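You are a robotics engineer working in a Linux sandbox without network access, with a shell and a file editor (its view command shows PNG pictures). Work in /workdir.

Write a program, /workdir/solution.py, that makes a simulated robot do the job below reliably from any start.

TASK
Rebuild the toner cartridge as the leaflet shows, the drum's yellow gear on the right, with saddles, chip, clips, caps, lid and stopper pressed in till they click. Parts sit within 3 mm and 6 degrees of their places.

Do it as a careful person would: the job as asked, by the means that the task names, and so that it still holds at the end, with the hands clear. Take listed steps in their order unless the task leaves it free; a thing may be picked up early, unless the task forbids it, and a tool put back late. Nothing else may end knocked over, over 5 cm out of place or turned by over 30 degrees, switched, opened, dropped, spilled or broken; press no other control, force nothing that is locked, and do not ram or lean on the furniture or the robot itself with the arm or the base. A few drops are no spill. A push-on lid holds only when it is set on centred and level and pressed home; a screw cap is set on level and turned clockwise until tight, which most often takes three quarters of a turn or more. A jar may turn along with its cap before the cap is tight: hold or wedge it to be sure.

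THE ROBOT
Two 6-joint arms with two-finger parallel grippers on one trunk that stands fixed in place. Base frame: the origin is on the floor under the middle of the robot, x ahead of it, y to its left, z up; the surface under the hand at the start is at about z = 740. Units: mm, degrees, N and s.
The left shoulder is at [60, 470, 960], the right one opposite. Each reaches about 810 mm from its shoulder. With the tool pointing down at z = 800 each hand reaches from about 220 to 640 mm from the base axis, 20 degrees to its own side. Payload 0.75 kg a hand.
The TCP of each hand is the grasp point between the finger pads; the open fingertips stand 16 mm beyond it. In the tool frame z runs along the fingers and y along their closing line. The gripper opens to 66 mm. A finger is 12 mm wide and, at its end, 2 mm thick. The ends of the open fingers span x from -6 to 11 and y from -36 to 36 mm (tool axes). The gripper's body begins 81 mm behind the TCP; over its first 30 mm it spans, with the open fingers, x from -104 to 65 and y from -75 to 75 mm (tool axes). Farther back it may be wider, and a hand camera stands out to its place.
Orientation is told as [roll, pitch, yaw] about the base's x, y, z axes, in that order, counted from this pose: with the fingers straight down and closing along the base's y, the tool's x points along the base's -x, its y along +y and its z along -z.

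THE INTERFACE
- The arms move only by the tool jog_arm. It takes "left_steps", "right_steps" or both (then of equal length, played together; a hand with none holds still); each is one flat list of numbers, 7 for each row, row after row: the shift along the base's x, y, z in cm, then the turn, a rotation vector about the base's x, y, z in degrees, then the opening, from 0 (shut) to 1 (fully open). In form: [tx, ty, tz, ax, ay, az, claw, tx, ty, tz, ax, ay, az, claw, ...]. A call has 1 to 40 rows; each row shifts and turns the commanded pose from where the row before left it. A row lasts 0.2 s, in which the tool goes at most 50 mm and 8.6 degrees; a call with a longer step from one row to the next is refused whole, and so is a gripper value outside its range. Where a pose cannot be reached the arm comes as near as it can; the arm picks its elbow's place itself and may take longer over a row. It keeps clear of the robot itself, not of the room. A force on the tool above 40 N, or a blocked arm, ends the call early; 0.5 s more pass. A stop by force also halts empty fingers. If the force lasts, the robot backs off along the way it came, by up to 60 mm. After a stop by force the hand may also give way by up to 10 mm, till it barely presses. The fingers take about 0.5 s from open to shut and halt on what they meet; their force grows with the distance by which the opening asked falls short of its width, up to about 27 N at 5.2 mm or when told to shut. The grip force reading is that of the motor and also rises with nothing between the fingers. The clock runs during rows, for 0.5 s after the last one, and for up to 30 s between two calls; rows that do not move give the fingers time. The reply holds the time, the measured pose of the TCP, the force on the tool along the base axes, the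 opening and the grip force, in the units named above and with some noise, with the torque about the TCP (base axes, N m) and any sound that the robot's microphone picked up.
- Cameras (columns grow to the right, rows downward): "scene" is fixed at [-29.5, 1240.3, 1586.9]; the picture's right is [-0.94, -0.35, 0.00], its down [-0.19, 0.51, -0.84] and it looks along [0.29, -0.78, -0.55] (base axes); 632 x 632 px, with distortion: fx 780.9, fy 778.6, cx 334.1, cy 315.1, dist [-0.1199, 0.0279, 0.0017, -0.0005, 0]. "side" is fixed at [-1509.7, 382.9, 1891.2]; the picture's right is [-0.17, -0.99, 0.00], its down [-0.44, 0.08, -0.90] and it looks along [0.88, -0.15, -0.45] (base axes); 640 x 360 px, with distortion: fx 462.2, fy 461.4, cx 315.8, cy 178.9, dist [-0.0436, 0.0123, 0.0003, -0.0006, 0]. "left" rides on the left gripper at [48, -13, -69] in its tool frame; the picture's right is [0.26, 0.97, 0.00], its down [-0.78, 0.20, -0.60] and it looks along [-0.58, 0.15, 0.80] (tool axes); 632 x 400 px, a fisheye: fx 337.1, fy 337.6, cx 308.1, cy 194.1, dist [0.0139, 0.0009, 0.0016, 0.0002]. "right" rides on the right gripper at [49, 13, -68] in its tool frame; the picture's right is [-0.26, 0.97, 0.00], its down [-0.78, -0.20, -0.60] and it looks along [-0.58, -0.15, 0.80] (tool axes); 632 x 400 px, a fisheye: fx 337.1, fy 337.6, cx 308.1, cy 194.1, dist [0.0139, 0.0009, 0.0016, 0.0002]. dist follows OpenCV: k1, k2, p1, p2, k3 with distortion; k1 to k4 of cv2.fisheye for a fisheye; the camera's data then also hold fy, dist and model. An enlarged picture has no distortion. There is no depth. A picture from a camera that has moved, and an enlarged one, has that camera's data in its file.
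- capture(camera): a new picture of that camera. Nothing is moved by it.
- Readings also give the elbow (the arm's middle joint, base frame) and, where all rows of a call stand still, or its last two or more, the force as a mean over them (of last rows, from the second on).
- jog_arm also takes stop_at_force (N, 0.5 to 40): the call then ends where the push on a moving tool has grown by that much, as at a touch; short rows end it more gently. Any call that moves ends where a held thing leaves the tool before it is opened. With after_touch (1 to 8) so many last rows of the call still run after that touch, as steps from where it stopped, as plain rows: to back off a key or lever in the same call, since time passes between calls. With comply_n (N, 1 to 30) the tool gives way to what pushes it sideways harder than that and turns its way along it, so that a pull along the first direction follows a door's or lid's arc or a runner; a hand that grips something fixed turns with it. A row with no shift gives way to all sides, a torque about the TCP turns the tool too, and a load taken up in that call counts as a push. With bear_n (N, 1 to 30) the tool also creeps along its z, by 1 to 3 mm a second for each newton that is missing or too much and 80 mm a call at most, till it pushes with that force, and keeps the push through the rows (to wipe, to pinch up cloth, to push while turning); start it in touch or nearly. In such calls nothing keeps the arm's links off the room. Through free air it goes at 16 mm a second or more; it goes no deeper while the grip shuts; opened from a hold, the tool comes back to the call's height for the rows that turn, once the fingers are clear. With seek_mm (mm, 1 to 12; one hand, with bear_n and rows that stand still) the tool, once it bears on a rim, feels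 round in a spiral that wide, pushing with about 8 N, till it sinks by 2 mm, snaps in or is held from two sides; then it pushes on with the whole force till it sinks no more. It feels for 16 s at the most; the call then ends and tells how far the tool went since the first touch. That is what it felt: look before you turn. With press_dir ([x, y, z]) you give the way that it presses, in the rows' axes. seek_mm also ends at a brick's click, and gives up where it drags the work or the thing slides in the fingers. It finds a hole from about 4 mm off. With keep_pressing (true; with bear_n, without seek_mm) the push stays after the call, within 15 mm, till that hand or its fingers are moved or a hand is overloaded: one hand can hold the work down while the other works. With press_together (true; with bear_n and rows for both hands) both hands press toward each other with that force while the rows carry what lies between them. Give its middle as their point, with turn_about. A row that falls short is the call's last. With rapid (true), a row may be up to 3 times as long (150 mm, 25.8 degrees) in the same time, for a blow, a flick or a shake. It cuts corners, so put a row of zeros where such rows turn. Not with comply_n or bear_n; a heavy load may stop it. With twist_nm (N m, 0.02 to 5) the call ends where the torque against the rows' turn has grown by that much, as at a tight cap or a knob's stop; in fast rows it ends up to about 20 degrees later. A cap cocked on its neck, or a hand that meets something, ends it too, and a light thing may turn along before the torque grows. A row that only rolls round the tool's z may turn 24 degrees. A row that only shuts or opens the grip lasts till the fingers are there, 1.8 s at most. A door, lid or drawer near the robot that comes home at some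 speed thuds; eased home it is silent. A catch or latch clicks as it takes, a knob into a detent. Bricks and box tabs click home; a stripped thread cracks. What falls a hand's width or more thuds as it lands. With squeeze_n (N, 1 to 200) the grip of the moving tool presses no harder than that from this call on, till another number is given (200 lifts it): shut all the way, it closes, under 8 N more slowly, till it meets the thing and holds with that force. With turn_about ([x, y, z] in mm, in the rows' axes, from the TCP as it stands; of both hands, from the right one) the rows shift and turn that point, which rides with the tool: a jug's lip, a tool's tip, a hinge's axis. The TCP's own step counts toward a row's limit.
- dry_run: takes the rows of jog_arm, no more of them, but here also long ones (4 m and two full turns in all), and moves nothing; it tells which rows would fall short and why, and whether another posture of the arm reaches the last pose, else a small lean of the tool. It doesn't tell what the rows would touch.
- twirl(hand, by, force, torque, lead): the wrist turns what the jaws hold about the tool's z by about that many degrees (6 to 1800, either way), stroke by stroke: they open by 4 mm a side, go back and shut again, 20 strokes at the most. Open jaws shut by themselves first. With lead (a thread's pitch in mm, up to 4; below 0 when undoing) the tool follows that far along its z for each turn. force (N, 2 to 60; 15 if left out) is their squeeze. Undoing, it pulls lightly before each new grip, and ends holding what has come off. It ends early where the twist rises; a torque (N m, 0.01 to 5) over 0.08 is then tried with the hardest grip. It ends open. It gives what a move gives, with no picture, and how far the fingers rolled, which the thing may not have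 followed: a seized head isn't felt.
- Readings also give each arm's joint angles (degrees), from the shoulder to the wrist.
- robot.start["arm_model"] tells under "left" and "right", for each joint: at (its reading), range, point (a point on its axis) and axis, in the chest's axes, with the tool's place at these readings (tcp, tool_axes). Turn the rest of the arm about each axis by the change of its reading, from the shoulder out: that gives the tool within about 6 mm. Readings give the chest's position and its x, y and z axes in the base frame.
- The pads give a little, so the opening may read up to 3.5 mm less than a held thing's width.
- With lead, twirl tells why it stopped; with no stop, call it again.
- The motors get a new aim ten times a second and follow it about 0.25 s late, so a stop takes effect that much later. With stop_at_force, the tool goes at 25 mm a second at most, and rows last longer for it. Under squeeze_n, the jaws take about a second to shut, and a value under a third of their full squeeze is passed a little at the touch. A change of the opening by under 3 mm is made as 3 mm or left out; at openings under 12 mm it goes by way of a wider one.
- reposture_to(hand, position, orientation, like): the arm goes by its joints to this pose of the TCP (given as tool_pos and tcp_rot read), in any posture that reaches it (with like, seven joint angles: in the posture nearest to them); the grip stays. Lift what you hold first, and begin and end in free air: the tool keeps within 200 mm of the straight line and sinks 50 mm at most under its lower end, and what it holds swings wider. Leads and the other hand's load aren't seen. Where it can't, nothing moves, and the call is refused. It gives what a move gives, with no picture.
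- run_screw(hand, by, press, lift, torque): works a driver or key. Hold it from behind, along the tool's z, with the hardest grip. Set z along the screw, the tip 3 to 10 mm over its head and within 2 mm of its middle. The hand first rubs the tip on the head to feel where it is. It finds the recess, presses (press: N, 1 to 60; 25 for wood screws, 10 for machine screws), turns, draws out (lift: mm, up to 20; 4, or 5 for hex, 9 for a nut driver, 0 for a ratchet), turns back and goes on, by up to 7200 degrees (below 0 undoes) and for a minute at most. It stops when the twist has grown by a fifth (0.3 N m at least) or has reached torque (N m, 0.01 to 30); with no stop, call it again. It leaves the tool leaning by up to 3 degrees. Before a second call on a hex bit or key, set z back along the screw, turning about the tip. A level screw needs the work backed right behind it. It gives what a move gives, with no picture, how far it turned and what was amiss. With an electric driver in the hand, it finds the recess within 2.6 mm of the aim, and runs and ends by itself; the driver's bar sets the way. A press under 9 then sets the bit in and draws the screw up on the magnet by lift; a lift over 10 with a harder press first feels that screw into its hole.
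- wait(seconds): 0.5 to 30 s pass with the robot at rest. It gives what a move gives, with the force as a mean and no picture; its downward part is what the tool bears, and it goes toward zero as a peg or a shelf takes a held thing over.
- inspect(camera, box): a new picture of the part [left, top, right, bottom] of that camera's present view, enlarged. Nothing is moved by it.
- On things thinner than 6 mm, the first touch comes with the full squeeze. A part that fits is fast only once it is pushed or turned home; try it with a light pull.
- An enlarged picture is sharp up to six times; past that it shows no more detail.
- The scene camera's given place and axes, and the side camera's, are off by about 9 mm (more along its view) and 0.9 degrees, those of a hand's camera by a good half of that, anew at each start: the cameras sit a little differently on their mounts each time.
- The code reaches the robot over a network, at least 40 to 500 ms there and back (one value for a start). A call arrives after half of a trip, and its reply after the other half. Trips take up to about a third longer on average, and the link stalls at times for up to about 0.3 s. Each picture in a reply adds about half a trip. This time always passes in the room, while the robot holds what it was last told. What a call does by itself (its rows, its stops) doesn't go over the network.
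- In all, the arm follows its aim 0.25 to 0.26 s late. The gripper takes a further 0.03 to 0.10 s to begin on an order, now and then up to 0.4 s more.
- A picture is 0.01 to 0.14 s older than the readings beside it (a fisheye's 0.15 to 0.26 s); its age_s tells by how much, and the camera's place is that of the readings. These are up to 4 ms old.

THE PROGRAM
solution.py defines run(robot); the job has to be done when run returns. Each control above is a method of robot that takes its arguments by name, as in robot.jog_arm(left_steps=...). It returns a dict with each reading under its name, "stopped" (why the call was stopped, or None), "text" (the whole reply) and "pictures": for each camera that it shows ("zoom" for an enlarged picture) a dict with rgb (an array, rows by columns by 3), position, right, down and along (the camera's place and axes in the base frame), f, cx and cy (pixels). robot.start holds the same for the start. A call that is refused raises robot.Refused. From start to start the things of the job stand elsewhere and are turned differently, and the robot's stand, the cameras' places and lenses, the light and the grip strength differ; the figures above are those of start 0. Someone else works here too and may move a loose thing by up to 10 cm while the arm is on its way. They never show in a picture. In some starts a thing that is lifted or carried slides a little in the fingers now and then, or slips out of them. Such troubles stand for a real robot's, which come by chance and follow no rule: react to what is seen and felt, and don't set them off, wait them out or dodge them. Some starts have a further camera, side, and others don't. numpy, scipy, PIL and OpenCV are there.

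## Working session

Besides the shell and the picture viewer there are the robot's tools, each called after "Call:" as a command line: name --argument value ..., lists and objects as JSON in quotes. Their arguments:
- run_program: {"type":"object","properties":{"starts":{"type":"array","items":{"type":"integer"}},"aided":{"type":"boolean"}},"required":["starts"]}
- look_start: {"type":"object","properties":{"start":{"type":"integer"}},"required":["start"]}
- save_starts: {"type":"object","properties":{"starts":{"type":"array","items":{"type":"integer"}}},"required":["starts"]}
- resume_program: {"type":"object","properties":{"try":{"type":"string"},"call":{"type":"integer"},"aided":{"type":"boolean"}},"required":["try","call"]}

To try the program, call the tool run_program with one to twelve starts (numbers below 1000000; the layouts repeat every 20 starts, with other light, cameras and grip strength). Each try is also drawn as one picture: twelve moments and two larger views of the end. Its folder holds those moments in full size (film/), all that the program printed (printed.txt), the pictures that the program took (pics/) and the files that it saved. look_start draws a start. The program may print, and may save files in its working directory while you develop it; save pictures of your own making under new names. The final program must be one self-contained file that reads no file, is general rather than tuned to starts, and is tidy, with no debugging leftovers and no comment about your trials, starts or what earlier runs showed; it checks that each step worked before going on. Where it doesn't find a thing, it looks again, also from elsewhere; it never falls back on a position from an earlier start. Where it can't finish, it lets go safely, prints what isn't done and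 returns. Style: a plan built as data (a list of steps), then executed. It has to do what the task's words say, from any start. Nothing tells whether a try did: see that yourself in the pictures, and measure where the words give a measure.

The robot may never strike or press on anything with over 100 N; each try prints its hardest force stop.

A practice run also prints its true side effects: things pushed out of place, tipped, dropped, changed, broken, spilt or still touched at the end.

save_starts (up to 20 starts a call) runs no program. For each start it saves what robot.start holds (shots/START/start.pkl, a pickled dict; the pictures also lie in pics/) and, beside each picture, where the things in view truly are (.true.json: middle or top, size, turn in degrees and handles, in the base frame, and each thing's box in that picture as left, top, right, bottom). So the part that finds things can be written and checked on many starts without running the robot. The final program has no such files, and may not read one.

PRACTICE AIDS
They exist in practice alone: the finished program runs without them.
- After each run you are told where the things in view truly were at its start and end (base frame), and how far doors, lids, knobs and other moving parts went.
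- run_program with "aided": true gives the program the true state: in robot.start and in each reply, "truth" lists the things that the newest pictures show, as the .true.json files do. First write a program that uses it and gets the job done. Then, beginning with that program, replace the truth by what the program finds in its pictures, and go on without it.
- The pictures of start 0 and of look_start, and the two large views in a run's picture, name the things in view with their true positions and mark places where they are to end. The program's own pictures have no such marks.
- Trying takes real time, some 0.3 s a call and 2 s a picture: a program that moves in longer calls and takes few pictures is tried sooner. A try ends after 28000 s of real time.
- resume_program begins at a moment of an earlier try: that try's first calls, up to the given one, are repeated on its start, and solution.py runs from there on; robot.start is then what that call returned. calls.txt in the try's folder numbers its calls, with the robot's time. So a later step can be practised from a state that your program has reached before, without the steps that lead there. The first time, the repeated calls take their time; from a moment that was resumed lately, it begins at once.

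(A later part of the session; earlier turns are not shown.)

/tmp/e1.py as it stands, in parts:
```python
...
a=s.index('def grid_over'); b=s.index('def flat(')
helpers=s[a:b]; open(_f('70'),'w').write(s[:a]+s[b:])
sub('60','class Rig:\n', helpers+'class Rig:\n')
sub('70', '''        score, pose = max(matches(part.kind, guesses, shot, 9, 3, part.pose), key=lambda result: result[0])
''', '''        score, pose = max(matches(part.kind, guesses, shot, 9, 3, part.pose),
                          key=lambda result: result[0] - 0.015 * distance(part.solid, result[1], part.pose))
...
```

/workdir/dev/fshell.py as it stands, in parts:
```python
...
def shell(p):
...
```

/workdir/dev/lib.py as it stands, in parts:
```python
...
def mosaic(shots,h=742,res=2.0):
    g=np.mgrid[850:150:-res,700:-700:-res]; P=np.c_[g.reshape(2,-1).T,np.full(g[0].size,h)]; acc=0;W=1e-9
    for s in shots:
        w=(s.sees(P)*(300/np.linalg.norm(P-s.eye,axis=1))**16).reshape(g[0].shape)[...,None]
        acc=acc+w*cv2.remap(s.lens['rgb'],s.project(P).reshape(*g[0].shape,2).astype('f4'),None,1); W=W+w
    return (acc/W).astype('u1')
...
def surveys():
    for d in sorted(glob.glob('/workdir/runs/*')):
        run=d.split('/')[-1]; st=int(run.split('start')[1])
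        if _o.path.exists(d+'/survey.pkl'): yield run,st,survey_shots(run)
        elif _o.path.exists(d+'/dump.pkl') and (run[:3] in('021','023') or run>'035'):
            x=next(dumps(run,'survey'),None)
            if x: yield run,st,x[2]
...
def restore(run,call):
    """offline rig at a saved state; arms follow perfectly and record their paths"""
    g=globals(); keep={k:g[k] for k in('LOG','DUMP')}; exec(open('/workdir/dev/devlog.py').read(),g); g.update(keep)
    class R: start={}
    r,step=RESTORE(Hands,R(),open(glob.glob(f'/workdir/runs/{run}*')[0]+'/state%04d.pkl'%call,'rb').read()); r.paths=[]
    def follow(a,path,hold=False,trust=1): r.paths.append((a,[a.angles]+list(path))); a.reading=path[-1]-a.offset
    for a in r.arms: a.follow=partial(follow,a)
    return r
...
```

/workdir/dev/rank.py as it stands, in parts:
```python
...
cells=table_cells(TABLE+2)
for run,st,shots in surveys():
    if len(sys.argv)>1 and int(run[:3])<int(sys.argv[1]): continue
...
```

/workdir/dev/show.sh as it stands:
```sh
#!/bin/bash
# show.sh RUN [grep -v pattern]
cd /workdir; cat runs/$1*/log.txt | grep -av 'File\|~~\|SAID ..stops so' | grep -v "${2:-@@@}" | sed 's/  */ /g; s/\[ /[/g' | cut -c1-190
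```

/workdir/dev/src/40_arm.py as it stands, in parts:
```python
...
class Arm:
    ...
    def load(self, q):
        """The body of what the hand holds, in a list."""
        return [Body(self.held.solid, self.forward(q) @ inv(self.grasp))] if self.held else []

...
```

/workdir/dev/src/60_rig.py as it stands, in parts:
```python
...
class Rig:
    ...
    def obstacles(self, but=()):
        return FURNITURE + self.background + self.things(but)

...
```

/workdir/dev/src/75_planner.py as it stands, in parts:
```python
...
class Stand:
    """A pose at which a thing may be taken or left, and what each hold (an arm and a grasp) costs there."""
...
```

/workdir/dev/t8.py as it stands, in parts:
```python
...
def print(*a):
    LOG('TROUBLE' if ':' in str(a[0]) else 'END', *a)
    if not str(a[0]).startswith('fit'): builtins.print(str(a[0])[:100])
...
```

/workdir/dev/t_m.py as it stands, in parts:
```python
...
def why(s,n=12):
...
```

```bash
cd /workdir; cat dev/src/80_hands*
```

```text
# ---------------------------------------------------------------- taking, leaving and fitting

TIP = np.array([[3, 0, 14.0]])
STANDING = (4, 4, 0.7, 0.2, 0.2, 1)
# Where beside its seat, as the pictures have it, a part is tried in turn.
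TRIES = [(0, 0), (0, 0), (1, 0), (-1, 0), (0, 1), (0, -1)]


class Hands(Planner):
    """The rig, able to move things."""
    under_way = None

    def room(self, part, tool, width):
        """How wide the fingers may open round a part there."""
        around = self.obstacles([part])
        plays = (play for play, margin in ((12, 3), (9, 2.5), (7, 2), (5, 1))
                 if not touches(fingers(shift(Z * margin) @ tool, width + play), around, margin))
        return min(FULL_GAP, width + next(plays, 3.5))

    def has_room(self, arm, tool):
        """Whether the hand, as it holds a part, can be there."""
        return arm.strain(tool) < np.inf and not touches(arm.bodies(arm.solve(tool), arm.gap + 1), self.obstacles([arm.held]))

    def move(self, arm, goal, pace=8.0):
        arm.follow(arm.line(arm.tool, goal, pace))

    def close_in(self, arm, goal, way):
        """Go on along the way to the goal; returns how far short of it the fingertips stay."""
        def short():
            return (apply(goal, TIP) - apply(arm.tool, TIP))[0] @ way

        arm.advance(way * short())
        for _ in range(2):
            if 1 < short() < 6:
                arm.advance(way * min(short(), 3))
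        LOG('    close in', short(), (apply(arm.tool, TIP) - apply(goal, TIP))[0])
        return short()

    def take(self, part, transfer):
        """Close the hand on a part, after a last look at it from just above."""
        arm, grasp, planned = transfer.arm, transfer.grasp, part.pose
        self.park(arm.twin)
        arm.opening, part.sure = self.room(part, planned @ grasp, transfer.width), False
        self.travel(arm, planned @ grasp @ shift(-Z * BACK))
        self.last_look(part, arm)
        goal = part.pose @ grasp
        LOG('  take', part.name, arm.hand, arm.opening, step_between(planned @ grasp, goal))
        arm.approach(goal @ shift(-Z * 20), goal[:3, 2], TIP, 0.9)
        if self.close_in(arm, goal, goal[:3, 2]) > 3:
            arm.relax()
            raise Trouble('the fingers met something beside the %s' % part.name)
        self.close_on(arm, part, transfer.width)
        LOG('    gripped', arm.gap, transfer.width, step_between(goal, arm.tool))
        arm.held, arm.grasp = part, grasp @ shift((inv(goal) @ arm.tool)[:3, 3] * (1, 0, 1))

    def close_on(self, arm, part, width):
        arm.grip(0)
        if not max(width - 3.5, 0.5) < arm.gap < width + 2:
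            self.release(arm, part, max(arm.gap, width))
            raise Trouble('the fingers missed the %s' % part.name)

    def release(self, arm, part, width):
        self.things()
        arm.held = None
        arm.grip(self.room(part, arm.tool, width))
        self.move(arm, arm.tool @ shift(-Z * 15), 4)
        self.move(arm, arm.tool @ shift(Z * (15 - BACK)))

    def in_hand(self, arm, shots):
        """A model of the held part as the shots have it between the fingers, where it may have slid or turned."""
        part, tool = arm.held, arm.tool
        model = Model(part.solid, tool @ inv(arm.grasp), (2.5, 0.7, 1.5, 1.5, 4, 1.5), tool[:3, :3])
        lengthwise = [model.pose @ shift(X * x) for x in (-8, -4, 4, 8) if part.kind.long]
        pose, found = best_fit(model, lengthwise, shots, 3)
        if found < 0.65:
            step = 5 if part.kind.long else 14
            slid = [tool @ moved_about(inv(arm.grasp), TIP[0], np.array([x, 0, z, 0, tilt, 0]))
                    for x, z, tilt in product((-4, 0, 4), (-3, 3), (-step, 0, step))]
            pose, found = best_fit(model, [pose, *slid], shots, 3)
        pinched = touches(fingers(tool, arm.gap), [Body(part.solid, pose)], 3)
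        LOG('    in hand', part.name, found, step_between(inv(tool) @ model.pose @ shift(part.solid.middle), inv(tool) @ pose @ shift(part.solid.middle)), arm.gap, pinched)
        DUMP('hand', [(part.name, shot, model.pose, pose) for shot in shots])
        return model._replace(pose=pose) if found > 0.35 and pinched else model

    def check_grasp(self, arm):
        self.things()
        part = arm.held
        shots = [self.shoot(arm, bounds(part.solid, part.pose, 8))] + (self.close_ups(arm, part) if part.kind.long else [])
        arm.grasp = inv(self.in_hand(arm, shots).pose) @ arm.tool

    def put_down(self, part, transfer):
        """Leave the held part on the table: as planned, or as it hangs if it is too far askew in the fingers."""
        arm, planned = transfer.arm, transfer.end @ transfer.grasp
        self.travel(arm, shift(Z * LIFT) @ planned)
        self.check_grasp(arm)
        goal = transfer.end @ arm.grasp
        part.sure = self.has_room(arm, goal)
        if not part.sure:
            lowest, due = (apply(pose, part.solid.corners)[:, 2].min() for pose in (planned @ inv(arm.grasp), transfer.end))
            goal = shift(Z * max(due - lowest, 1)) @ planned
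        arm.approach(shift(Z * 9) @ goal, -Z, TIP, 3)
        self.close_in(arm, shift(-Z) @ goal, -Z)
        self.release(arm, part, transfer.width)
        part.pose = shift(*(part.middle - apply(transfer.end, part.solid.middle))[:2], 0) @ transfer.end

    def shell_near(self, shot):
        """The shell's pose in a shot that shows some of it, from about where it should be."""
        shell = Model(self.shell.solid, self.shell.pose, STANDING)
        turned = [spun(shell.pose, self.shell.middle, angle) for angle in (-1.5, 0, 1.5)]
        pose, found = best_fit(shell, slide(shell.solid, turned, shot, 10)[:2], [shot], 2.5)
        if found < 0.68:
            pose, _ = best_fit(shell._replace(pose=pose), shell.pose @ about(Z, 60) @ shift(X * 3) @ inv(about(Z, 60)), [shot], 2.5)
        return pose

    def watch(self, part, eyes, model_of):
        """Look at a part at the shell from these arms, and fit the shell and a model of the part to their shots.
        Sets the shell's pose as the first camera has it; returns the part's pose and the share of its edges found."""
        self.things()
        around = bounds(part.solid, part.pose, 14 if part.kind.long else 36)
        groups = [[self.shoot(eye, around), *self.close_ups(eye, part)] for eye in eyes]
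        seen = [self.shell_near(group[0]) for group in groups]
        LOG('    shell', *[step_between(self.shell.pose, pose) for pose in seen])
        DUMP('shell', [('shell', group[0], self.shell.pose, pose) for group, pose in zip(groups, seen)])
        for group, pose in zip(groups, seen):
            for shot in group:
                shot.camera = seen[0] @ inv(pose) @ shot.camera
        shots = sum(groups, [])
        model = model_of(shots if part.kind.long else [group[-1] for group in groups])
        (pose, found), result = fit_all([Model(self.shell.solid, seen[0], STANDING), model], shots, 2, loose=True)
        LOG('    joint', found, result[1], step_between(self.shell.pose, pose))
        if found < 0.4:
            raise Trouble('the shell is not where it was')
        self.shell.pose = pose
        return result

    def watch_held(self, arm, eyes):
        pose, found = self.watch(arm.held, eyes, partial(self.in_hand, arm))
        if found < 0.35:
            raise Trouble('the %s cannot be made out in the hand' % arm.held.name)
        arm.grasp = inv(pose) @ arm.tool

    def observer(self, arm, part):
        """Bring the other arm's camera to watch the part; a list of that arm, if it can."""
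        self.things()
        own = unit(part.middle - (arm.tool @ arm.mount)[:3, 3])

        def alike(other, poses):
            return 2 * (unit(part.middle - (poses @ other.mount)[:, :3, 3]) @ own) ** 2

        ends = part.solid.skin[np.abs(part.solid.skin[:, 0]) > 85] if part.kind.long else part.solid.skin
        top = apply(part.pose, thinned(ends, 24))
        other = self.face([arm.twin], top, (260, 320) if part.kind.long else (170, 230, 290), (15, 30, 45, 58), [part], alike, 0.8)
        LOG('    observer', other is not None)
        return [other] if other else []

    def insert(self, part, transfer):
        """Bring the held part to its seat, press it home if it is one that clicks, and let go."""
        arm, seat = transfer.arm, shift(-Z * part.drop) @ inv(self.place) @ transfer.end
        sunk = (1.5, 1.5, min(part.entry - 2.5, 4)) if part.push else (np.inf, np.inf, (part.entry + part.drop) / 2)
        self.shell.sure = False

        def above(height, aside=(0, 0)):
            return self.shell.pose @ shift(*aside, height) @ seat @ arm.grasp

        def miss():
            return apply(inv(self.shell.pose) @ arm.tool @ inv(arm.grasp), part.ends) - apply(seat, part.ends)

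        def check_room():
            if not self.has_room(arm, above(1 if part.push else part.drop + 4)):
                raise Trouble('the %s sits askew in the fingers' % part.name)

        self.travel(arm, above(LIFT + part.drop))
        try:
            self.watch_held(arm, [arm])
        except Trouble:
            self.watch_held(arm, [arm] + self.observer(arm, part))
        check_room()
        self.move(arm, above(part.entry + 11), 6)
        eyes = [arm] + self.observer(arm, part)
        for aside in TRIES:
            self.watch_held(arm, eyes)
            check_room()
            arm.approach(above(part.entry + 3.5, aside), -Z, apply(inv(arm.grasp), part.ends), 0.8 if part.kind.long else 0.6)
            lead = arm.aim - arm.angles
            arm.advance(-Z * (miss()[:, 2].mean() - (part.entry - 3 if part.push else part.drop - 0.5)))
            LOG('  down', aside, miss().ravel())
            if part.push:
                self.press(arm, part, lead, lambda: miss()[:, 2].max() > part.entry + 1)
                LOG('  pressed', self.latched(part), miss().ravel())
            elif miss()[:, 2].mean() > part.drop + 1:
                arm.advance(-Z * min(miss()[:, 2].mean() - part.drop, 4))
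            arm.relax()
            if part.push and self.latched(part):
                self.shell.pose = self.shell.pose @ shift(*miss().mean(0)[:2], 0)
                break
            self.watch_held(arm, eyes)
            LOG('  rests', miss().ravel())
            if (np.abs(miss()) < sunk).all():
                break
            self.move(arm, shift(Z * (part.entry + 11 - miss()[:, 2].min())) @ arm.tool, 4)
        else:
            raise Trouble('the %s does not go into its place' % part.name)
        self.release(arm, part, transfer.width)
        if not part.push and not self.seated(part, eyes) and not self.seated(part, self.onlookers(part)):
            raise Trouble('the %s has not sunk into its seat' % part.name)
        self.mark(part, True)

    def onlookers(self, part):
        """Bring both cameras to where they see a part in the shell from above; a list of the arms that got there."""
        self.withdraw()
        arm = self.find_shell()
        return [arm] + self.observer(arm, part)

    def seated(self, part, eyes):
        """Whether a part that was only laid in has sunk into its seat at both ends."""
        seat, middle = part.seat, apply(part.seat, part.solid.middle)

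        def lying(shots):
            model = Model(part.solid, self.shell.pose @ seat, (2, 2, 2, 3, 3, 3))
            raised = [self.shell.pose @ moved_about(seat, middle, np.r_[0, 0, (a + b) / 2, 0, np.degrees((a - b) / 250), 0])
                      for a, b in product((0, part.entry / 2, part.entry), repeat=2) if a or b]
            return model._replace(pose=best_fit(model, raised, shots, 3)[0])

        part.pose = self.shell.pose @ seat
        part.pose, found = self.watch(part, eyes, lying)
        miss = apply(inv(self.shell.pose) @ part.pose, part.ends) - apply(seat, part.ends)
        LOG('  seated', found, miss.ravel())
        part.sure = found > 0.5
        return part.sure and np.abs(miss[:, :2]).max() < 3 and miss[:, 2].max() < 3

    def mark(self, part, fitted):
        """A part that is fitted counts as a piece of the shell."""
        part.fitted = fitted
        self.shell.solid = Solid(SHAPES['shell'] + [p._replace(a=apply(other.seat, p.a), b=apply(other.seat, p.b))
                                                    for other in self.parts if other.fitted for p in other.solid.pieces], 1.5)

    def press(self, arm, part, lead, blocked=lambda: False):
        """Push a part straight down, ever harder till it clicks, unless it is blocked above its guide."""
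        contact = arm.tool
        for force in range(4, part.push + 1, 4):
            felt = np.linalg.norm(arm.reply[arm.hand + '_contact_force'])
            if self.latched(part) or felt > 34 or force > 12 and blocked():
                break
            self.things()
            level = shift(Z * (arm.tool - contact)[2, 3]) @ contact
            arm.command([arm.solve(level) + lead + arm.yielding(part.middle, -Z * force)] * 3)
            LOG('    press', force, (apply(arm.tool, TIP) - apply(contact, TIP))[0], np.array(arm.reply[arm.hand + '_contact_force']), arm.gap)

    def push_home(self, part):
        """Press on a part that stands in its place with the shut fingertips of the hand that reaches it best."""
        def tool(hold, height):
            return self.shell.pose @ part.seat @ part.button @ shift(Z * height) @ hold @ shift(-3, 0, -16)

        holds = [(arm, lean, yaw @ turn(np.r_[lean, 0]) @ DOWN) for arm in self.arms for yaw in about(Z, 90)
                 for lean in np.array([(0, 0), (10, 0), (-10, 0), (0, 10), (0, -10), (20, 0), (-20, 0)])]
        for arm, _, hold in sorted(holds, key=lambda h: h[0].strain(tool(h[2], 0)) + np.abs(h[1]).sum() / 20):
            if (arm.strain(tool(hold, 0)) < np.inf and not cramped(arm, tool(hold, -25), 0)
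                    and not touches(arm.bodies(arm.solve(tool(hold, 7)), 0), self.obstacles(), 1)):
                self.park(arm.twin)
                arm.opening, part.pose = 0, self.shell.pose @ part.seat
                self.travel(arm, tool(hold, LIFT))
                self.shell.pose = self.shell_near(self.shoot(arm, bounds(part.solid, part.pose, 36)))
                arm.approach(tool(hold, 10), -Z, TIP, 0.8)
                lead = arm.aim - arm.angles
                arm.advance(-Z * 9)
                self.press(arm, part, lead)
                LOG('  pushed home', part.name, self.latched(), (inv(tool(hold, 0)) @ arm.tool)[:3, 3])
                self.move(arm, tool(hold, LIFT), 6)
                return

    def secure(self, part):
        """Press this part and then its neighbours till all have clicked."""
        clicking = [other for other in self.parts if other.fitted and other.push]
        nearest = sorted(clicking, key=lambda other: np.linalg.norm(other.seat - part.seat))[:3]
        for other in nearest:
            self.push_home(other)
            if self.latched():
                return
        self.mark(nearest[0], False)
        raise Trouble('the %s does not click home' % nearest[0].name)

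    def carry(self, part, direct=True):
        """Make the next transfer of a part on its way to its seat."""
        transfer = self.next_transfer(part, direct)
        self.under_way = part, transfer
        self.take(part, transfer)
        self.move(transfer.arm, shift(Z * LIFT) @ transfer.arm.tool, 6)
        self.check_grasp(transfer.arm)
        (self.insert if transfer.final else self.put_down)(part, transfer)
        self.under_way = None

    def position_shell(self):
        """Slide the shell to where both arms reach it, after clearing its way."""
        shell, self.place = self.shell, self.workplace()
        LOG('workplace', shell.pose[:3, 3], self.place[:3, 3])
        if self.place is shell.pose:
            return
        for part in self.parts:
            if not part.fitted and touches([part.body], self.track(self.place), 10):
                self.carry(part, direct=False)
        around = self.obstacles([shell])
        start, end = (Stand(self.arms, shell.kind, pose, around + [Body(shell.solid, pose)]) for pose in (shell.pose, self.place))
        start.shun(shell.failed)
        _, chain = cheapest_chain(start, [], end, True)
        if chain:
            transfer = self.transfer_of(shell.kind, chain)
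            self.under_way = shell, transfer
            self.take(shell, transfer)
            self.move(transfer.arm, self.place @ transfer.grasp, 6)
            self.release(transfer.arm, shell, transfer.width)
            self.under_way = None
            self.find_shell()
        self.place = shell.pose

    def install(self, part):
        """Bring a part into its seat, by way of the table if it has to be taken anew, and see that all stays there."""
        for _ in range(8):
            self.catch_up()
            missing = [other for other in self.parts[:self.parts.index(part) + 1] if not other.fitted]
            if not self.latched():
                self.secure(part)
            elif missing:
                self.position_shell()
                self.carry(missing[0])
            else:
                return
        raise Trouble('the %s does not come to lie as it should' % part.name)

    def recover(self):
        """After trouble: put back what is still held, and draw the hands up from the table."""
        part, transfer = self.under_way or (None, None)
        if part and part.push and self.latched(part):
            self.mark(part, True)
        for arm in self.arms:
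            arm.grip(arm.opening)
            if arm.held and (arm.gap < 0.5 or part is self.shell or part.fitted):
                self.release(arm, part, transfer.width)
                part.pose = part.pose if part.fitted else shift(*part.middle[:2], 0) @ spun(part.kind.rests[0], Z, heading(part.pose[:, 0]))
            if apply(arm.tool, TIP)[0, 2] < TABLE + 110:
                self.move(arm, shift(Z * LIFT) @ arm.tool if arm.held else arm.tool @ shift(-Z * BACK), 6)
        if part:
            if transfer.arm.held:
                self.put_down(part, transfer._replace(end=transfer.start))
            part.failed.append(transfer)
        self.under_way, self.shell.sure = None, False

    def withdraw(self):
        for arm in self.arms:
            self.park(arm)
```

```bash
cd /workdir; cat dev/lib.py dev/mk.sh dev/build.sh dev/devlog.py dev/tr.sh dev/sh.sh dev/vd.py dev/pic.py dev/t_m.py; ls runs | tail -30; df -h /workdir | tail -1
```

```text
import glob as _g, os as _o
for _f in sorted(_g.glob('/workdir/dev/src/*.py')): exec(compile(open(_f).read(),_f,'exec'))
import json,pickle,glob,time,sys
from PIL import Image, ImageDraw
np.set_printoptions(precision=2,suppress=True,linewidth=170)
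def LOG(*a): print(*[round(float(x),2) if isinstance(x,(float,np.floating)) else x for x in a])
def survey_shots(run): return [Shot(l,c,[Body(FINGER,p,m) for p,m in sc]) for l,c,sc in pickle.load(open(f'/workdir/runs/{run}/survey.pkl','rb'))]
def truth(start): return json.load(open(f'/workdir/shots/{start%20}/pics/000_scene.true.json'))['things']
def mosaic(shots,h=742,res=2.0):
    g=np.mgrid[850:150:-res,700:-700:-res]; P=np.c_[g.reshape(2,-1).T,np.full(g[0].size,h)]; acc=0;W=1e-9
    for s in shots:
        w=(s.sees(P)*(300/np.linalg.norm(P-s.eye,axis=1))**16).reshape(g[0].shape)[...,None]
        acc=acc+w*cv2.remap(s.lens['rgb'],s.project(P).reshape(*g[0].shape,2).astype('f4'),None,1); W=W+w
    return (acc/W).astype('u1')
def DUMP(*a): pass
@cache
def solid_named(n):
    if isinstance(n,str): return KINDS[n].solid if n in KINDS else globals()[n]
    P=KINDS['shell'].solid.pieces
    for p in leaflet():
        if len(P)<n: P=P+[q._replace(a=apply(p.seat,q.a),b=apply(p.seat,q.b)) for q in p.solid.pieces]
    return Solid(P,1.5)
def _rich(o):
    if isinstance(o,dict) and o.get('shot'):
        return Shot({k:(cv2.imdecode(v,1) if k=='rgb' else v) for k,v in o['lens'].items()},o['camera'],[Body(solid_named(n),p,m) for n,p,m in o['screens']])
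    return [_rich(x) for x in o] if isinstance(o,list) else o
def dumps(run,tag=None):
    with open(glob.glob(f'/workdir/runs/{run}*')[0]+'/dump.pkl','rb') as f:
        while True:
            try: t,c,o=pickle.load(f)
            except EOFError: return
            if tag is None or t in tag.split('|'): yield t,c,_rich(o)
def draw(shot,items,size=420,gamma=.7,text=''):
    a=((shot.lens['rgb']/255.)**gamma*255).astype('u1'); k=size/a.shape[1]; a=cv2.resize(a,None,fx=k,fy=k,interpolation=cv2.INTER_AREA)
    for n,(S,T) in enumerate(items):
        if T is None: continue
        p,_=shot.edges(S,T,1500)
        if len(p):
            for x,y in (shot.project(apply(T,p))+.5)*k-.5: cv2.circle(a,(int(x*16),int(y*16)),8,[(255,0,0),(0,255,255),(255,0,255)][n%3],-1,cv2.LINE_AA,4)
    cv2.putText(a,text,(3,14),0,.45,(255,0,255)); return np.pad(a,((0,size-a.shape[0]),(0,0),(0,0)))
def sheet(ims,cols=4):
    ims=list(ims)
    while len(ims)%cols: ims.append(ims[0]*0)
    Image.fromarray(np.concatenate([np.concatenate(ims[k:k+cols],1) for k in range(0,len(ims),cols)])).save('/workdir/dev/m.png')
NAME={'cartridge shell':'shell','toner auger':'auger','imaging drum':'drum','drum wiper':'wiper','drum cover':'cover','white roller saddle':'white saddle','blue roller saddle':'blue saddle','wiper clip':'clip','bearing cap':'cap','counter chip':'chip','hopper lid':'lid','hopper stopper':'stopper'}
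def sub(f,a,b):
    f=glob.glob('/workdir/dev/src/'+f+'*')[0]; s=open(f).read(); assert s.count(a)==1,(f,a,s.count(a)); open(f,'w').write(s.replace(a,b))
def surveys():
    for d in sorted(glob.glob('/workdir/runs/*')):
        run=d.split('/')[-1]; st=int(run.split('start')[1])
        if _o.path.exists(d+'/survey.pkl'): yield run,st,survey_shots(run)
        elif _o.path.exists(d+'/dump.pkl') and (run[:3] in('021','023') or run>'035'):
            x=next(dumps(run,'survey'),None)
            if x: yield run,st,x[2]
def true_rest(t):
    k=KINDS[NAME.get(t['name'],t['name'])]; c=t['centre']
    rest=k.rests[0] if k.long or t['tilt']==0 and k.name in('clip','stopper') or t['tilt']==90 else k.rests[1]
    return k,(shift(0,0,16)@rest if k.rolls and c[2]>760 else rest)
def restore(run,call):
    """offline rig at a saved state; arms follow perfectly and record their paths"""
    g=globals(); keep={k:g[k] for k in('LOG','DUMP')}; exec(open('/workdir/dev/devlog.py').read(),g); g.update(keep)
    class R: start={}
    r,step=RESTORE(Hands,R(),open(glob.glob(f'/workdir/runs/{run}*')[0]+'/state%04d.pkl'%call,'rb').read()); r.paths=[]
    def follow(a,path,hold=False,trust=1): r.paths.append((a,[a.angles]+list(path))); a.reading=path[-1]-a.offset
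    for a in r.arms: a.follow=partial(follow,a)
    return r
def clearance(bodies,obst):
    return min(float(o.solid.depth(apply(inv(o.pose)@b.pose,b.solid.probes)).min()) for b in bodies for o in obst)
#!/bin/bash
# mk.sh LAST [run step]: dev build that ends after step LAST, resumed from the state saved in that run before that step
cd /workdir; python3 - "$@" <<'PY'
import sys,glob,zlib,base64,re
a=sys.argv[1:]; blob=b''
if len(a)>1:
    d=glob.glob('runs/%s*'%a[1])[0]; c=int(re.search(r'\[(\d+)\] STATE %s\n'%a[2],open(d+'/log.txt').read()).group(1)); print('resume',d,'call',c)
    blob=base64.b85encode(zlib.compress(open(d+'/state%04d.pkl'%c,'rb').read()))
open('dev/blob.py','w').write('LAST = %s\nBLOB = %r\n'%(a[0],blob))
PY
dev/build.sh dev/devlog.py dev/blob.py ${MAIN:-dev/t8.py}
#!/bin/bash
# build.sh [extra files]: concatenates the sources into solution.py
cd /workdir; python3 - "$@" <<'PY'
import glob,sys
open('solution.py','w').write('\n\n\n'.join(open(f).read().strip('\n') for f in sorted(glob.glob('dev/src/*.py'))+sys.argv[1:])+'\n')
PY
python3 -m py_compile solution.py && wc -l solution.py; rm -rf __pycache__
import pickle, time, traceback, os, builtins
np.set_printoptions(precision=2, suppress=True, linewidth=220)
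CALLS = [0]
def LOG(*a):
    with open('log.txt', 'a') as f: builtins.print('[%d]' % CALLS[0], *[round(float(x), 2) if isinstance(x, (float, np.floating)) else x for x in a], file=f)
def _plain(o):
    if isinstance(o, View):
        names = {id(k.solid): n for n, k in KINDS.items()}; names.update({id(globals()[n]): n for n in ('FINGER', 'PALM', 'UPPER_LINK', 'FORE_LINK')})
        return dict(shot=True, lens={k: (cv2.imencode('.png', v)[1] if k == 'rgb' else v) for k, v in o.lens.items()}, camera=o.camera, screens=[(names.get(id(b.solid)) or len(b.solid.pieces), b.pose, b.margin) for b in o.screens])
    return [_plain(x) for x in o] if isinstance(o, (list, tuple)) else o
def DUMP(tag, o):
    with open('dump.pkl', 'ab') as f: pickle.dump((tag, CALLS[0], _plain(o)), f)
class Counted:
    def __init__(s, robot): s.r = robot; s.start = robot.start; s.Refused = robot.Refused
    def __getattr__(s, name):
        def call(**k):
            CALLS[0] += 1
            reply = getattr(s.r, name)(**k)
            said = SAID(reply) if name == 'jog_arm' else [l for l in reply['text'].split('\n') if 'heard' in l]
            if said: LOG('    SAID', said)
            return reply
        return call
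def SAID(reply): return [l for l in reply['text'].split('\n') if not l.startswith(('left', 'right', 'time_s', 'chest', 'head', 'stops so far'))]
import io, zlib, base64
def _statics():
    d = {('kind', n): k for n, k in KINDS.items()}; d.update({('solid', n): k.solid for n, k in KINDS.items()}); d['unknown'] = UNKNOWN.solid
    return d
def SAVE(rig, step):
    ids = {id(v): k for k, v in _statics().items()}; ids[id(rig.robot)] = 'robot'
    class P(pickle.Pickler):
        def persistent_id(s, o):
            if id(o) in ids: return ids[id(o)]
            if isinstance(o, Solid): return ('pieces', [tuple(p) for p in o.pieces])
            if isinstance(o, np.ndarray) and o.ndim == 3 and o.dtype == 'u1': return ('zeros', o.shape)
    plain = dict(rig={k: v for k, v in vars(rig).items() if k not in ('arms', 'parts', 'shell', 'rack', 'background', 'under_way')}, background=[tuple(b) for b in rig.background],
                 arms=[{k: v for k, v in vars(a).items() if k not in ('twin', 'held', 'reply')} for a in rig.arms], parts=[(p.pose, p.fitted, p.sure) for p in [rig.shell, rig.rack, *rig.parts]], step=step, calls=CALLS[0])
    b = io.BytesIO(); P(b).dump(plain); open('state%04d.pkl' % CALLS[0], 'wb').write(b.getvalue()); LOG('STATE', step)
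def RESTORE(cls, robot, blob):
    class U(pickle.Unpickler):
        def persistent_load(s, k):
            if k == 'robot': return robot
            if k[0] == 'pieces': return Solid([Piece(*p) for p in k[1]], 200)
            if k[0] == 'zeros': return np.zeros(k[1], 'u1')
            return _statics()[k]
    s = U(io.BytesIO(blob)).load(); start = robot.start
    robot.start = dict(pictures=dict(left=None, right=None), **{h + k: v for h in ('left', 'right') for k, v in (('_tcp_rot', [0, 0, 0]), ('_tool_pos', [300, 0, 900]), ('_finger_gap', 66))})
    rig = cls(robot, leaflet()); vars(rig).update(s['rig']); rig.background = [Body(*b) for b in s['background']]
    for a, v in zip(rig.arms, s['arms']): vars(a).update(v); a.sounds = rig.sounds
    for p, v in zip([rig.shell, rig.rack, *rig.parts], s['parts']): p.pose, p.fitted, p.sure = v
    for p in rig.parts:
        if p.fitted: rig.shell.solid = rig.shell.solid; PIECES = rig.shell.solid.pieces + [q._replace(a=apply(p.seat, q.a), b=apply(p.seat, q.b)) for q in p.solid.pieces]; rig.shell.solid = type('S', (), dict(pieces=PIECES))
    if any(p.fitted for p in rig.parts): rig.shell.solid = Solid(rig.shell.solid.pieces, 1.5)
    for a, v in zip(rig.arms, s['arms']):
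        if v.get('aim') is None: a.aim = a.angles
    CALLS[0] = s['calls']; return rig, s['step']
#!/bin/bash
for d in /workdir/runs/$1*; do echo "${d##*_start} $(grep -a 'TROUBLE\|CRASH\|pushed home' $d/log.txt | sed 's/TROUBLE //; s/fit the //; s/  */ /g' | cut -c1-${W:-80} | uniq -f1 | tr '\n' '|')"; done
#!/bin/bash
# sh.sh RUN LO HI
cd /workdir; dev/show.sh $1 'matches\|fits\|solved\|calib\|workplace' | awk -F'[][]' -v a=$2 -v b=$3 '$2>=a && $2<=b' | cut -c1-${W:-150}
exec(open('/workdir/dev/lib.py').read())
run,tags,lo,hi=sys.argv[1],sys.argv[2],int(sys.argv[3]),int(sys.argv[4])
ims=[]
for t,c,o in dumps(run,tags):
    if lo<=c<=hi:
        for it in (o if isinstance(o[0],list) else [o]):
            n,shot,a,b=it[:4]
            ims.append(draw(shot,[(max((x.solid for x in shot.screens),key=lambda S:len(S.pieces)) if n=='shell' else KINDS[n].solid,b)] if len(sys.argv)<6 else [],text='%d %s %s'%(c,t,n)))
sheet(ims[:16])
"""pic.py RUN LO HI: the program's pictures between these calls"""
import sys,glob
from PIL import Image,ImageDraw
d=glob.glob('/workdir/runs/%s*'%sys.argv[1])[0]; lo,hi=map(int,sys.argv[2:4])
calls=[int(l.split()[0]) for l in open(d+'/calls.txt') if l.split()[-1] in('inspect','capture')]
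pics=sorted((p for p in glob.glob(d+'/pics/*.png') if int(p.split('/')[-1].split('_')[0])>0),key=lambda p:int(p.split('/')[-1].split('_')[0]))
print(len(calls),len(pics)); calls=calls[len(calls)-len(pics):]
S=[(c,p) for c,p in zip(calls,pics) if lo<=c<=hi][:12]; n=min(4,len(S)); k=1400//n if n>2 else 640
W=Image.new('RGB',(k*n,k*-(-len(S)//n)))
for i,(c,p) in enumerate(S):
    im=Image.open(p).convert('RGB').point(lambda v:255*(v/255)**.75); im.thumbnail((k,k)); ImageDraw.Draw(im).text((3,3),str(c),(255,0,255)); W.paste(im,(i%n*k,i//n*k))
W.save('/workdir/dev/m.png')
exec(open('/workdir/dev/lib.py').read())
def why(s,n=12):
    for h in np.argsort(s.best)[:n]:
        k,sy,g=s.choice(h); arm=s.arms[k]; tool=s.pose@s.grasps.poses[sy,g]; width=s.grasps.widths[g]
        play, near = (2, 0.3) if s.tight else (PLAY, 1)
        ways = [(shift(-Z * 1.5 * s.tight) @ tool, near), (tool @ shift(-Z * 12), near), (shift(Z * 12) @ tool, near),(tool @ shift(-Z * BACK), 8), (shift(Z * LIFT) @ tool, 8)]
        out=[]
        for w,(pose,m) in enumerate(ways):
            for bi,b in enumerate(arm.bodies(arm.solve(pose),width+play)):
                for oi,o in enumerate(s.around):
                    if touches([b],[o],m): out.append(f'w{w}b{bi}o{oi}({clearance([b],[o]):.1f})')
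        print('LR'[k],width,np.round(tool[:3,2],2),np.round(s.grasps.poses[sy,g][:3,3],1),round(float(s.best[h]),2),*out)
r=restore('043_start58',290); part=r.parts[1]; r.place=r.shell.pose
print(r.shell.pose)
around=r.obstacles([part])
why(Stand(r.arms,part.kind,r.place@part.seat,around,tight=True),30)
r=restore('043_start63',931); part=r.parts[-1]; r.place=r.shell.pose
around=r.obstacles([part])
why(Stand(r.arms,part.kind,part.pose,around),20)
041_start54
041_start55
042_start46
042_start47
042_start48
042_start50
042_start52
042_start53
042_start54
042_start55
043_start56
043_start57
043_start58
043_start59
043_start60
043_start61
043_start62
043_start63
043_start64
043_start65
044_start66
044_start67
044_start68
044_start69
044_start70
044_start71
044_start72
044_start78
044_start83
044_start85
/dev/vda        252G   14G   69G  17% /
```

```bash
cd /workdir; export OMP_NUM_THREADS=1 OPENBLAS_NUM_THREADS=1; cat dev/t8.py; dev/tr.sh 044; grep -a "STATE\|background" runs/044_start83/log.txt | tail -20; W=200 dev/sh.sh 044_start83 940 1100 | head -30; ls runs/044_start83 runs/044_start83/film
```

```text
import builtins
def print(*a):
    LOG('TROUBLE' if ':' in str(a[0]) else 'END', *a)
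    if not str(a[0]).startswith('fit'): builtins.print(str(a[0])[:100])
def run(robot):
    t = time.process_time(); robot = Counted(robot)
    r, first = RESTORE(Hands, robot, zlib.decompress(base64.b85decode(BLOB))) if BLOB else (Hands(robot, leaflet()), 0)
    def wrap(k, step):
        def action():
            LOG('STEP', k, step.name); step.action(); SAVE(r, k + 1)
        return step._replace(action=action)
    plan = [wrap(k, s) for k, s in enumerate(plan_for(r))]
    try: execute(plan[first:LAST + 1] + plan[max(LAST + 1, len(plan) - 1):], r)
    except Exception: LOG('CRASH', traceback.format_exc()[-900:]); builtins.print(traceback.format_exc()[-300:])
    LOG('cpu', time.process_time() - t)
66 [368] white saddle: the white saddle sits askew in the fingers|
67 [876] clip: the clip sits askew in the fingers|
68 [361] white saddle: the white saddle sits askew in the fingers|[826] pushed home cap True [-0.27 -0.12 -0.38]|[937] clip: the clip cannot be made out in the hand|[980] clip: the clip sits askew in the fingers|[1023] clip: the clip cannot be made out in the hand|
69 [198] chip: the cap is not where it was|
70 [859] clip: the clip is not where it was|[899] clip: the clip sits askew in the fingers|[1043] clip: the clip does not go into its place|
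71 [535] drum: the drum is not where it was|[925] pushed home clip True [ 0.11 -0.83 0.87]|
72 [50] calibrate the arms on the shell: the shell has been moved|
78 [556] developer roller: the developer roller has not sunk into its seat|[575] developer roller: the right arm was stopped: stopped in row 7 (right hand)|[674] developer roller: the developer roller is nowhere to be seen|[738] developer roller: the developer roller is not where it was|[755] developer roller: the fingers missed the developer roller|[839] developer roller: the developer roller is nowhere to be seen|[890] developer roller: no grasp takes the developer roller from where it lies t|[898] Not done: developer roller, fit the drum, fit the auger, fit the lid, fit |
83 [349] white saddle: the white saddle sits askew in the fingers|[422] pushed home white saddle True [ 1.96 -1.77 6.49]|[944] cover: no grasp takes the cover from where it lies to its place|[976] Not done: cover, draw the hands back.|
85 [162] chip: the fingers missed the chip|[928] clip: the clip does not go into its place|
[74] STATE 1
[131] background {-260: 650, -200: 650, -140: 650, -80: 650, -20: 650, 40: 650, 100: 650, 160: 650}
[149] STATE 2
[315] STATE 3
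[423] STATE 4
[458] STATE 5
[501] STATE 6
[539] STATE 7
[584] STATE 8
[628] STATE 9
[670] STATE 10
[731] STATE 11
[765] STATE 12
[818] STATE 13
[874] STATE 14
[910] STATE 15
[944] STATE 16
[976] STATE 18
[944] find shell 0.59 [0.04 -0.01 0.29 0.33 -0.16 -0.49]
[944] STATE 16
[944] STEP 16 fit the cover
[944] TROUBLE fit the cover: no grasp takes the cover from where it lies to its place
[946] STEP 16 fit the cover
[948] find shell 0.59 [-0.28 0.29 0.48 0.4 -0.08 0.08]
[948] TROUBLE fit the cover: no grasp takes the cover from where it lies to its place
[950] STEP 16 fit the cover
[952] find shell 0.59 [0.86 0.5 0.64 0.46 -0.19 -0.06]
[952] TROUBLE fit the cover: no grasp takes the cover from where it lies to its place
[954] STEP 16 fit the cover
[956] find shell 0.59 [-0.81 -1.06 0.35 0.35 -0.1 0.03]
[956] TROUBLE fit the cover: no grasp takes the cover from where it lies to its place
[958] STEP 16 fit the cover
[960] find shell 0.59 [0.05 -0.05 0.53 0.33 -0.08 0.07]
[960] TROUBLE fit the cover: no grasp takes the cover from where it lies to its place
[962] STEP 16 fit the cover
[964] find shell 0.59 [0.21 0.57 0.36 0.39 -0.13 -0.06]
[964] TROUBLE fit the cover: no grasp takes the cover from where it lies to its place
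[966] STEP 16 fit the cover
[968] find shell 0.59 [-0.12 0.45 0.51 0.46 -0.06 0.04]
[968] TROUBLE fit the cover: no grasp takes the cover from where it lies to its place
[970] STEP 16 fit the cover
[972] find shell 0.61 [-0.1 -0.57 0.37 0.36 -0.11 -0.06]
[972] TROUBLE fit the cover: no grasp takes the cover from where it lies to its place
[974] STEP 17 draw the hands back
[976] STATE 18
[976] TROUBLE Not done: fit the cover, draw the hands back.
[976] cpu 222.69
runs/044_start83:
calls.txt
dump.pkl
film
film.png
log.txt
pics
printed.txt
solution.py
state0074.pkl
state0149.pkl
state0315.pkl
state0423.pkl
state0458.pkl
state0501.pkl
state0539.pkl
state0584.pkl
state0628.pkl
state0670.pkl
state0731.pkl
state0765.pkl
state0818.pkl
state0874.pkl
state0910.pkl
state0944.pkl
state0976.pkl

runs/044_start83/film:
00_0s.png
01_65s.png
02_143s.png
03_259s.png
04_419s.png
05_675s.png
06_1089s.png
07_1346s.png
08_1658s.png
09_2057s.png
10_2535s.png
11_3059s.png
```

```bash
cd /workdir; export OMP_NUM_THREADS=1 OPENBLAS_NUM_THREADS=1; sed -i '/^r=restore/,$d' dev/t_m.py; cat > dev/t_o.py <<'E'
exec(open('/workdir/dev/t_m.py').read())
r=restore('044_start83',944); part=r.parts[-1]; r.place=r.shell.pose
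print(part.pose); print([ (a.hand,a.offset) for a in r.arms])
around=r.obstacles([part]); print(len(around))
s=Stand(r.arms,part.kind,part.pose,around); print(np.isfinite(s.best).sum())
why(s,30)
for run,st,shots in surveys():
    if run=='044_start83': Image.fromarray(mosaic(shots,res=1.5)).save('/workdir/dev/m.png')
E
sed -i 's/^for run,st,shots in surveys():/if 1:/; s/^    if run==.044_start83.: /    shots=next(dumps("044_start83","survey"))[2]; /' dev/t_o.py; python3 dev/t_o.py; python3 -c "
import json
for t in json.load(open('/workdir/shots/3/pics/000_scene.true.json'))['things']: print(t['name'],t['centre'],t.get('size'),t.get('turn'))"
```

```text
[[   0.49    0.87   -0.    691.5 ]
 [  -0.87    0.49    0.   -423.83]
 [   0.     -0.      1.    740.  ]
 [   0.      0.      0.      1.  ]]
[('left', array([ 0.42, -0.1 ,  0.39, -1.93,  0.45, -1.82])), ('right', array([-0.3 , -0.16,  0.16,  1.67,  0.11, -0.82]))]
6
20
R 48 [ 0.24 -0.44 -0.87] [-72.3   0.   16.5] 2.76 w1b2o3(2.7) w3b2o3(-9.9) w4b2o3(8.0)
R 48 [ 0.24 -0.44 -0.87] [-72.3  -0.   16.5] 2.76 w1b2o3(2.7) w3b2o3(-9.9) w4b2o3(8.0)
R 48 [ 0.24 -0.44 -0.87] [-67.2   0.   19.5] 2.91 w1b2o3(2.7) w3b2o3(-9.9) w4b2o3(8.0)
R 48 [ 0.24 -0.44 -0.87] [-67.2   0.   19.5] 2.91 w1b2o3(2.7) w3b2o3(-9.9) w4b2o3(8.0)
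R 48 [ 0.19 -0.34 -0.92] [-103.2    0.    17.5] 3.23 w0b2o3(-9.8) w1b2o3(-9.8) w2b2o3(-9.8) w3b1o3(1.1) w3b2o3(-9.5) w4b2o3(-9.2)
R 48 [ 0.19 -0.34 -0.92] [-103.2   -0.    17.5] 3.23 w0b2o3(-9.8) w1b2o3(-9.8) w2b2o3(-9.8) w3b1o3(1.1) w3b2o3(-9.5) w4b2o3(-9.2)
R 48 [ 0.19 -0.34 -0.92] [-97.6   0.   19.8] 3.3 w0b2o3(-9.8) w1b2o3(-9.8) w2b2o3(-9.8) w3b0o3(3.5) w3b2o3(-9.5) w4b2o3(-9.2)
R 48 [ 0.19 -0.34 -0.92] [-97.6   0.   19.8] 3.3 w0b2o3(-9.8) w1b2o3(-9.8) w2b2o3(-9.8) w3b0o3(3.5) w3b2o3(-9.5) w4b2o3(-9.2)
R 48 [ 0.24 -0.44 -0.87] [-104.3    0.    16.5] 3.38 w0b2o3(-9.4) w1b1o3(0.9) w1b2o3(-9.7) w2b2o3(-9.4) w3b1o3(0.5) w3b2o3(-9.7) w4b1o3(6.1) w4b2o3(-9.4)
R 48 [ 0.24 -0.44 -0.87] [-104.3   -0.    16.5] 3.38 w0b2o3(-9.4) w1b1o3(0.9) w1b2o3(-9.7) w2b2o3(-9.4) w3b1o3(0.5) w3b2o3(-9.7) w4b1o3(6.1) w4b2o3(-9.4)
R 48 [ 0.13 -0.23 -0.97] [-101.9   -0.    18.3] 3.4 w0b2o3(1.3) w1b2o3(-1.5) w2b2o3(1.3) w3b2o3(-9.0) w4b2o3(1.3)
R 48 [ 0.13 -0.23 -0.97] [-101.9    0.    18.3] 3.4 w0b2o3(1.3) w1b2o3(-1.5) w2b2o3(1.3) w3b2o3(-9.0) w4b2o3(1.3)
R 48 [ 0.24 -0.44 -0.87] [-99.2   0.   19.5] 3.49 w0b2o3(-9.4) w1b0o3(0.9) w1b2o3(-9.7) w2b2o3(-9.4) w3b0o3(0.5) w3b2o3(-9.7) w4b0o3(6.1) w4b2o3(-9.4)
R 48 [ 0.24 -0.44 -0.87] [-99.2   0.   19.5] 3.49 w0b2o3(-9.4) w1b0o3(0.9) w1b2o3(-9.7) w2b2o3(-9.4) w3b0o3(0.5) w3b2o3(-9.7) w4b0o3(6.1) w4b2o3(-9.4)
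R 48 [ 0.13 -0.23 -0.97] [-96.1   0.   19.9] 3.5 w0b2o3(1.3) w1b2o3(-1.5) w2b2o3(1.3) w3b2o3(-9.0) w4b2o3(1.3)
R 48 [ 0.13 -0.23 -0.97] [-96.1   0.   19.9] 3.5 w0b2o3(1.3) w1b2o3(-1.5) w2b2o3(1.3) w3b2o3(-9.0) w4b2o3(1.3)
R 48 [ 0.3  -0.53 -0.79] [-105.4   -0.    15.3] 3.83 w0b1o3(-0.1) w0b2o3(-9.9) w1b1o3(-1.3) w1b2o3(-9.6) w2b1o3(-0.1) w2b2o3(-9.9) w3b1o3(-0.4) w3b2o3(-9.2) w4b1o3(4.3) w4b2o3(-9.9)
R 48 [ 0.3  -0.53 -0.79] [-105.4    0.    15.3] 3.83 w0b1o3(-0.1) w0b2o3(-9.9) w1b1o3(-1.3) w1b2o3(-9.6) w2b1o3(-0.1) w2b2o3(-9.9) w3b1o3(-0.4) w3b2o3(-9.2) w4b1o3(4.3) w4b2o3(-9.9)
R 48 [ 0.3  -0.53 -0.79] [-100.6    0.    18.9] 4.03 w0b0o3(-0.1) w0b2o3(-9.9) w1b0o3(-1.2) w1b2o3(-9.6) w2b0o3(-0.1) w2b2o3(-9.9) w3b0o3(-0.0) w3b2o3(-9.2) w4b0o3(3.9) w4b2o3(-9.9)
R 48 [ 0.3  -0.53 -0.79] [-100.6    0.    18.9] 4.03 w0b0o3(-0.1) w0b2o3(-9.9) w1b0o3(-1.2) w1b2o3(-9.6) w2b0o3(-0.1) w2b2o3(-9.9) w3b0o3(-0.0) w3b2o3(-9.2) w4b0o3(3.9) w4b2o3(-9.9)
R 48 [ 0. -0. -1.] [99.  0. 16.] inf w0b0o0(0.6) w0b1o0(0.6)
R 48 [ 0. -0. -1.] [93. -0. 16.] inf w0b0o0(0.6) w0b1o0(0.6)
R 48 [-0.06  0.11 -0.99] [100.5   0.   19. ] inf
R 48 [-0.06  0.11 -0.99] [94.5 -0.  19.8] inf
R 48 [-0.06  0.11 -0.99] [100.    0.   15.5] inf w0b0o0(0.4) w0b1o0(0.5)
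R 48 [-0.06  0.11 -0.99] [94.1 -0.  16.3] inf w0b0o0(0.3) w0b1o0(0.3)
R 48 [ 0.13 -0.23 -0.97] [96.8  0.  16.5] inf w0b0o0(-0.0) w0b1o0(-0.0) w3b2o2(10.3) w4b2o2(10.5)
R 48 [ 0.13 -0.23 -0.97] [91. -0. 15.] inf w0b0o0(0.1) w0b1o0(0.0) w3b2o2(7.6) w4b2o2(7.6)
R 48 [ 0.06 -0.12 -0.99] [97.5  0.  19.8] inf
R 48 [ 0.06 -0.12 -0.99] [91.5 -0.  19. ] inf
cartridge shell [531.0, 5.0, 763.0] [264.0, 135.0, 47.0] None
charge roller [461.0, 291.0, 762.0] [228.0, 12.0, 12.0] None
toner auger [510.0, 309.0, 763.0] [254.0, 14.0, 14.0] None
developer roller [559.0, 327.0, 763.0] [262.0, 14.0, 14.0] None
imaging drum [608.0, 344.0, 768.0] [262.0, 24.0, 24.0] None
drum wiper [404.0, -422.0, 746.0] [240.0, 27.0, 12.0] None
drum cover [693.0, -427.0, 745.0] [268.0, 48.0, 10.0] None
white roller saddle [353.0, 20.0, 746.0] [12.0, 14.0, 15.0] None
wiper clip [403.0, -63.0, 746.0] [13.0, 13.0, 13.0] None
bearing cap [314.0, 129.0, 746.0] [12.0, 52.0, 20.0] None
blue roller saddle [428.0, 136.0, 747.0] [12.0, 14.0, 15.0] None
wiper clip [419.0, -99.0, 746.0] [13.0, 13.0, 13.0] None
bearing cap [363.0, -97.0, 746.0] [12.0, 52.0, 20.0] None
counter chip [389.0, 31.0, 751.0] [20.0, 8.0, 22.0] None
hopper lid [510.0, -310.0, 750.0] [264.0, 38.0, 21.0] None
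hopper stopper [442.0, -266.0, 750.0] [22.0, 22.0, 21.0] None
```

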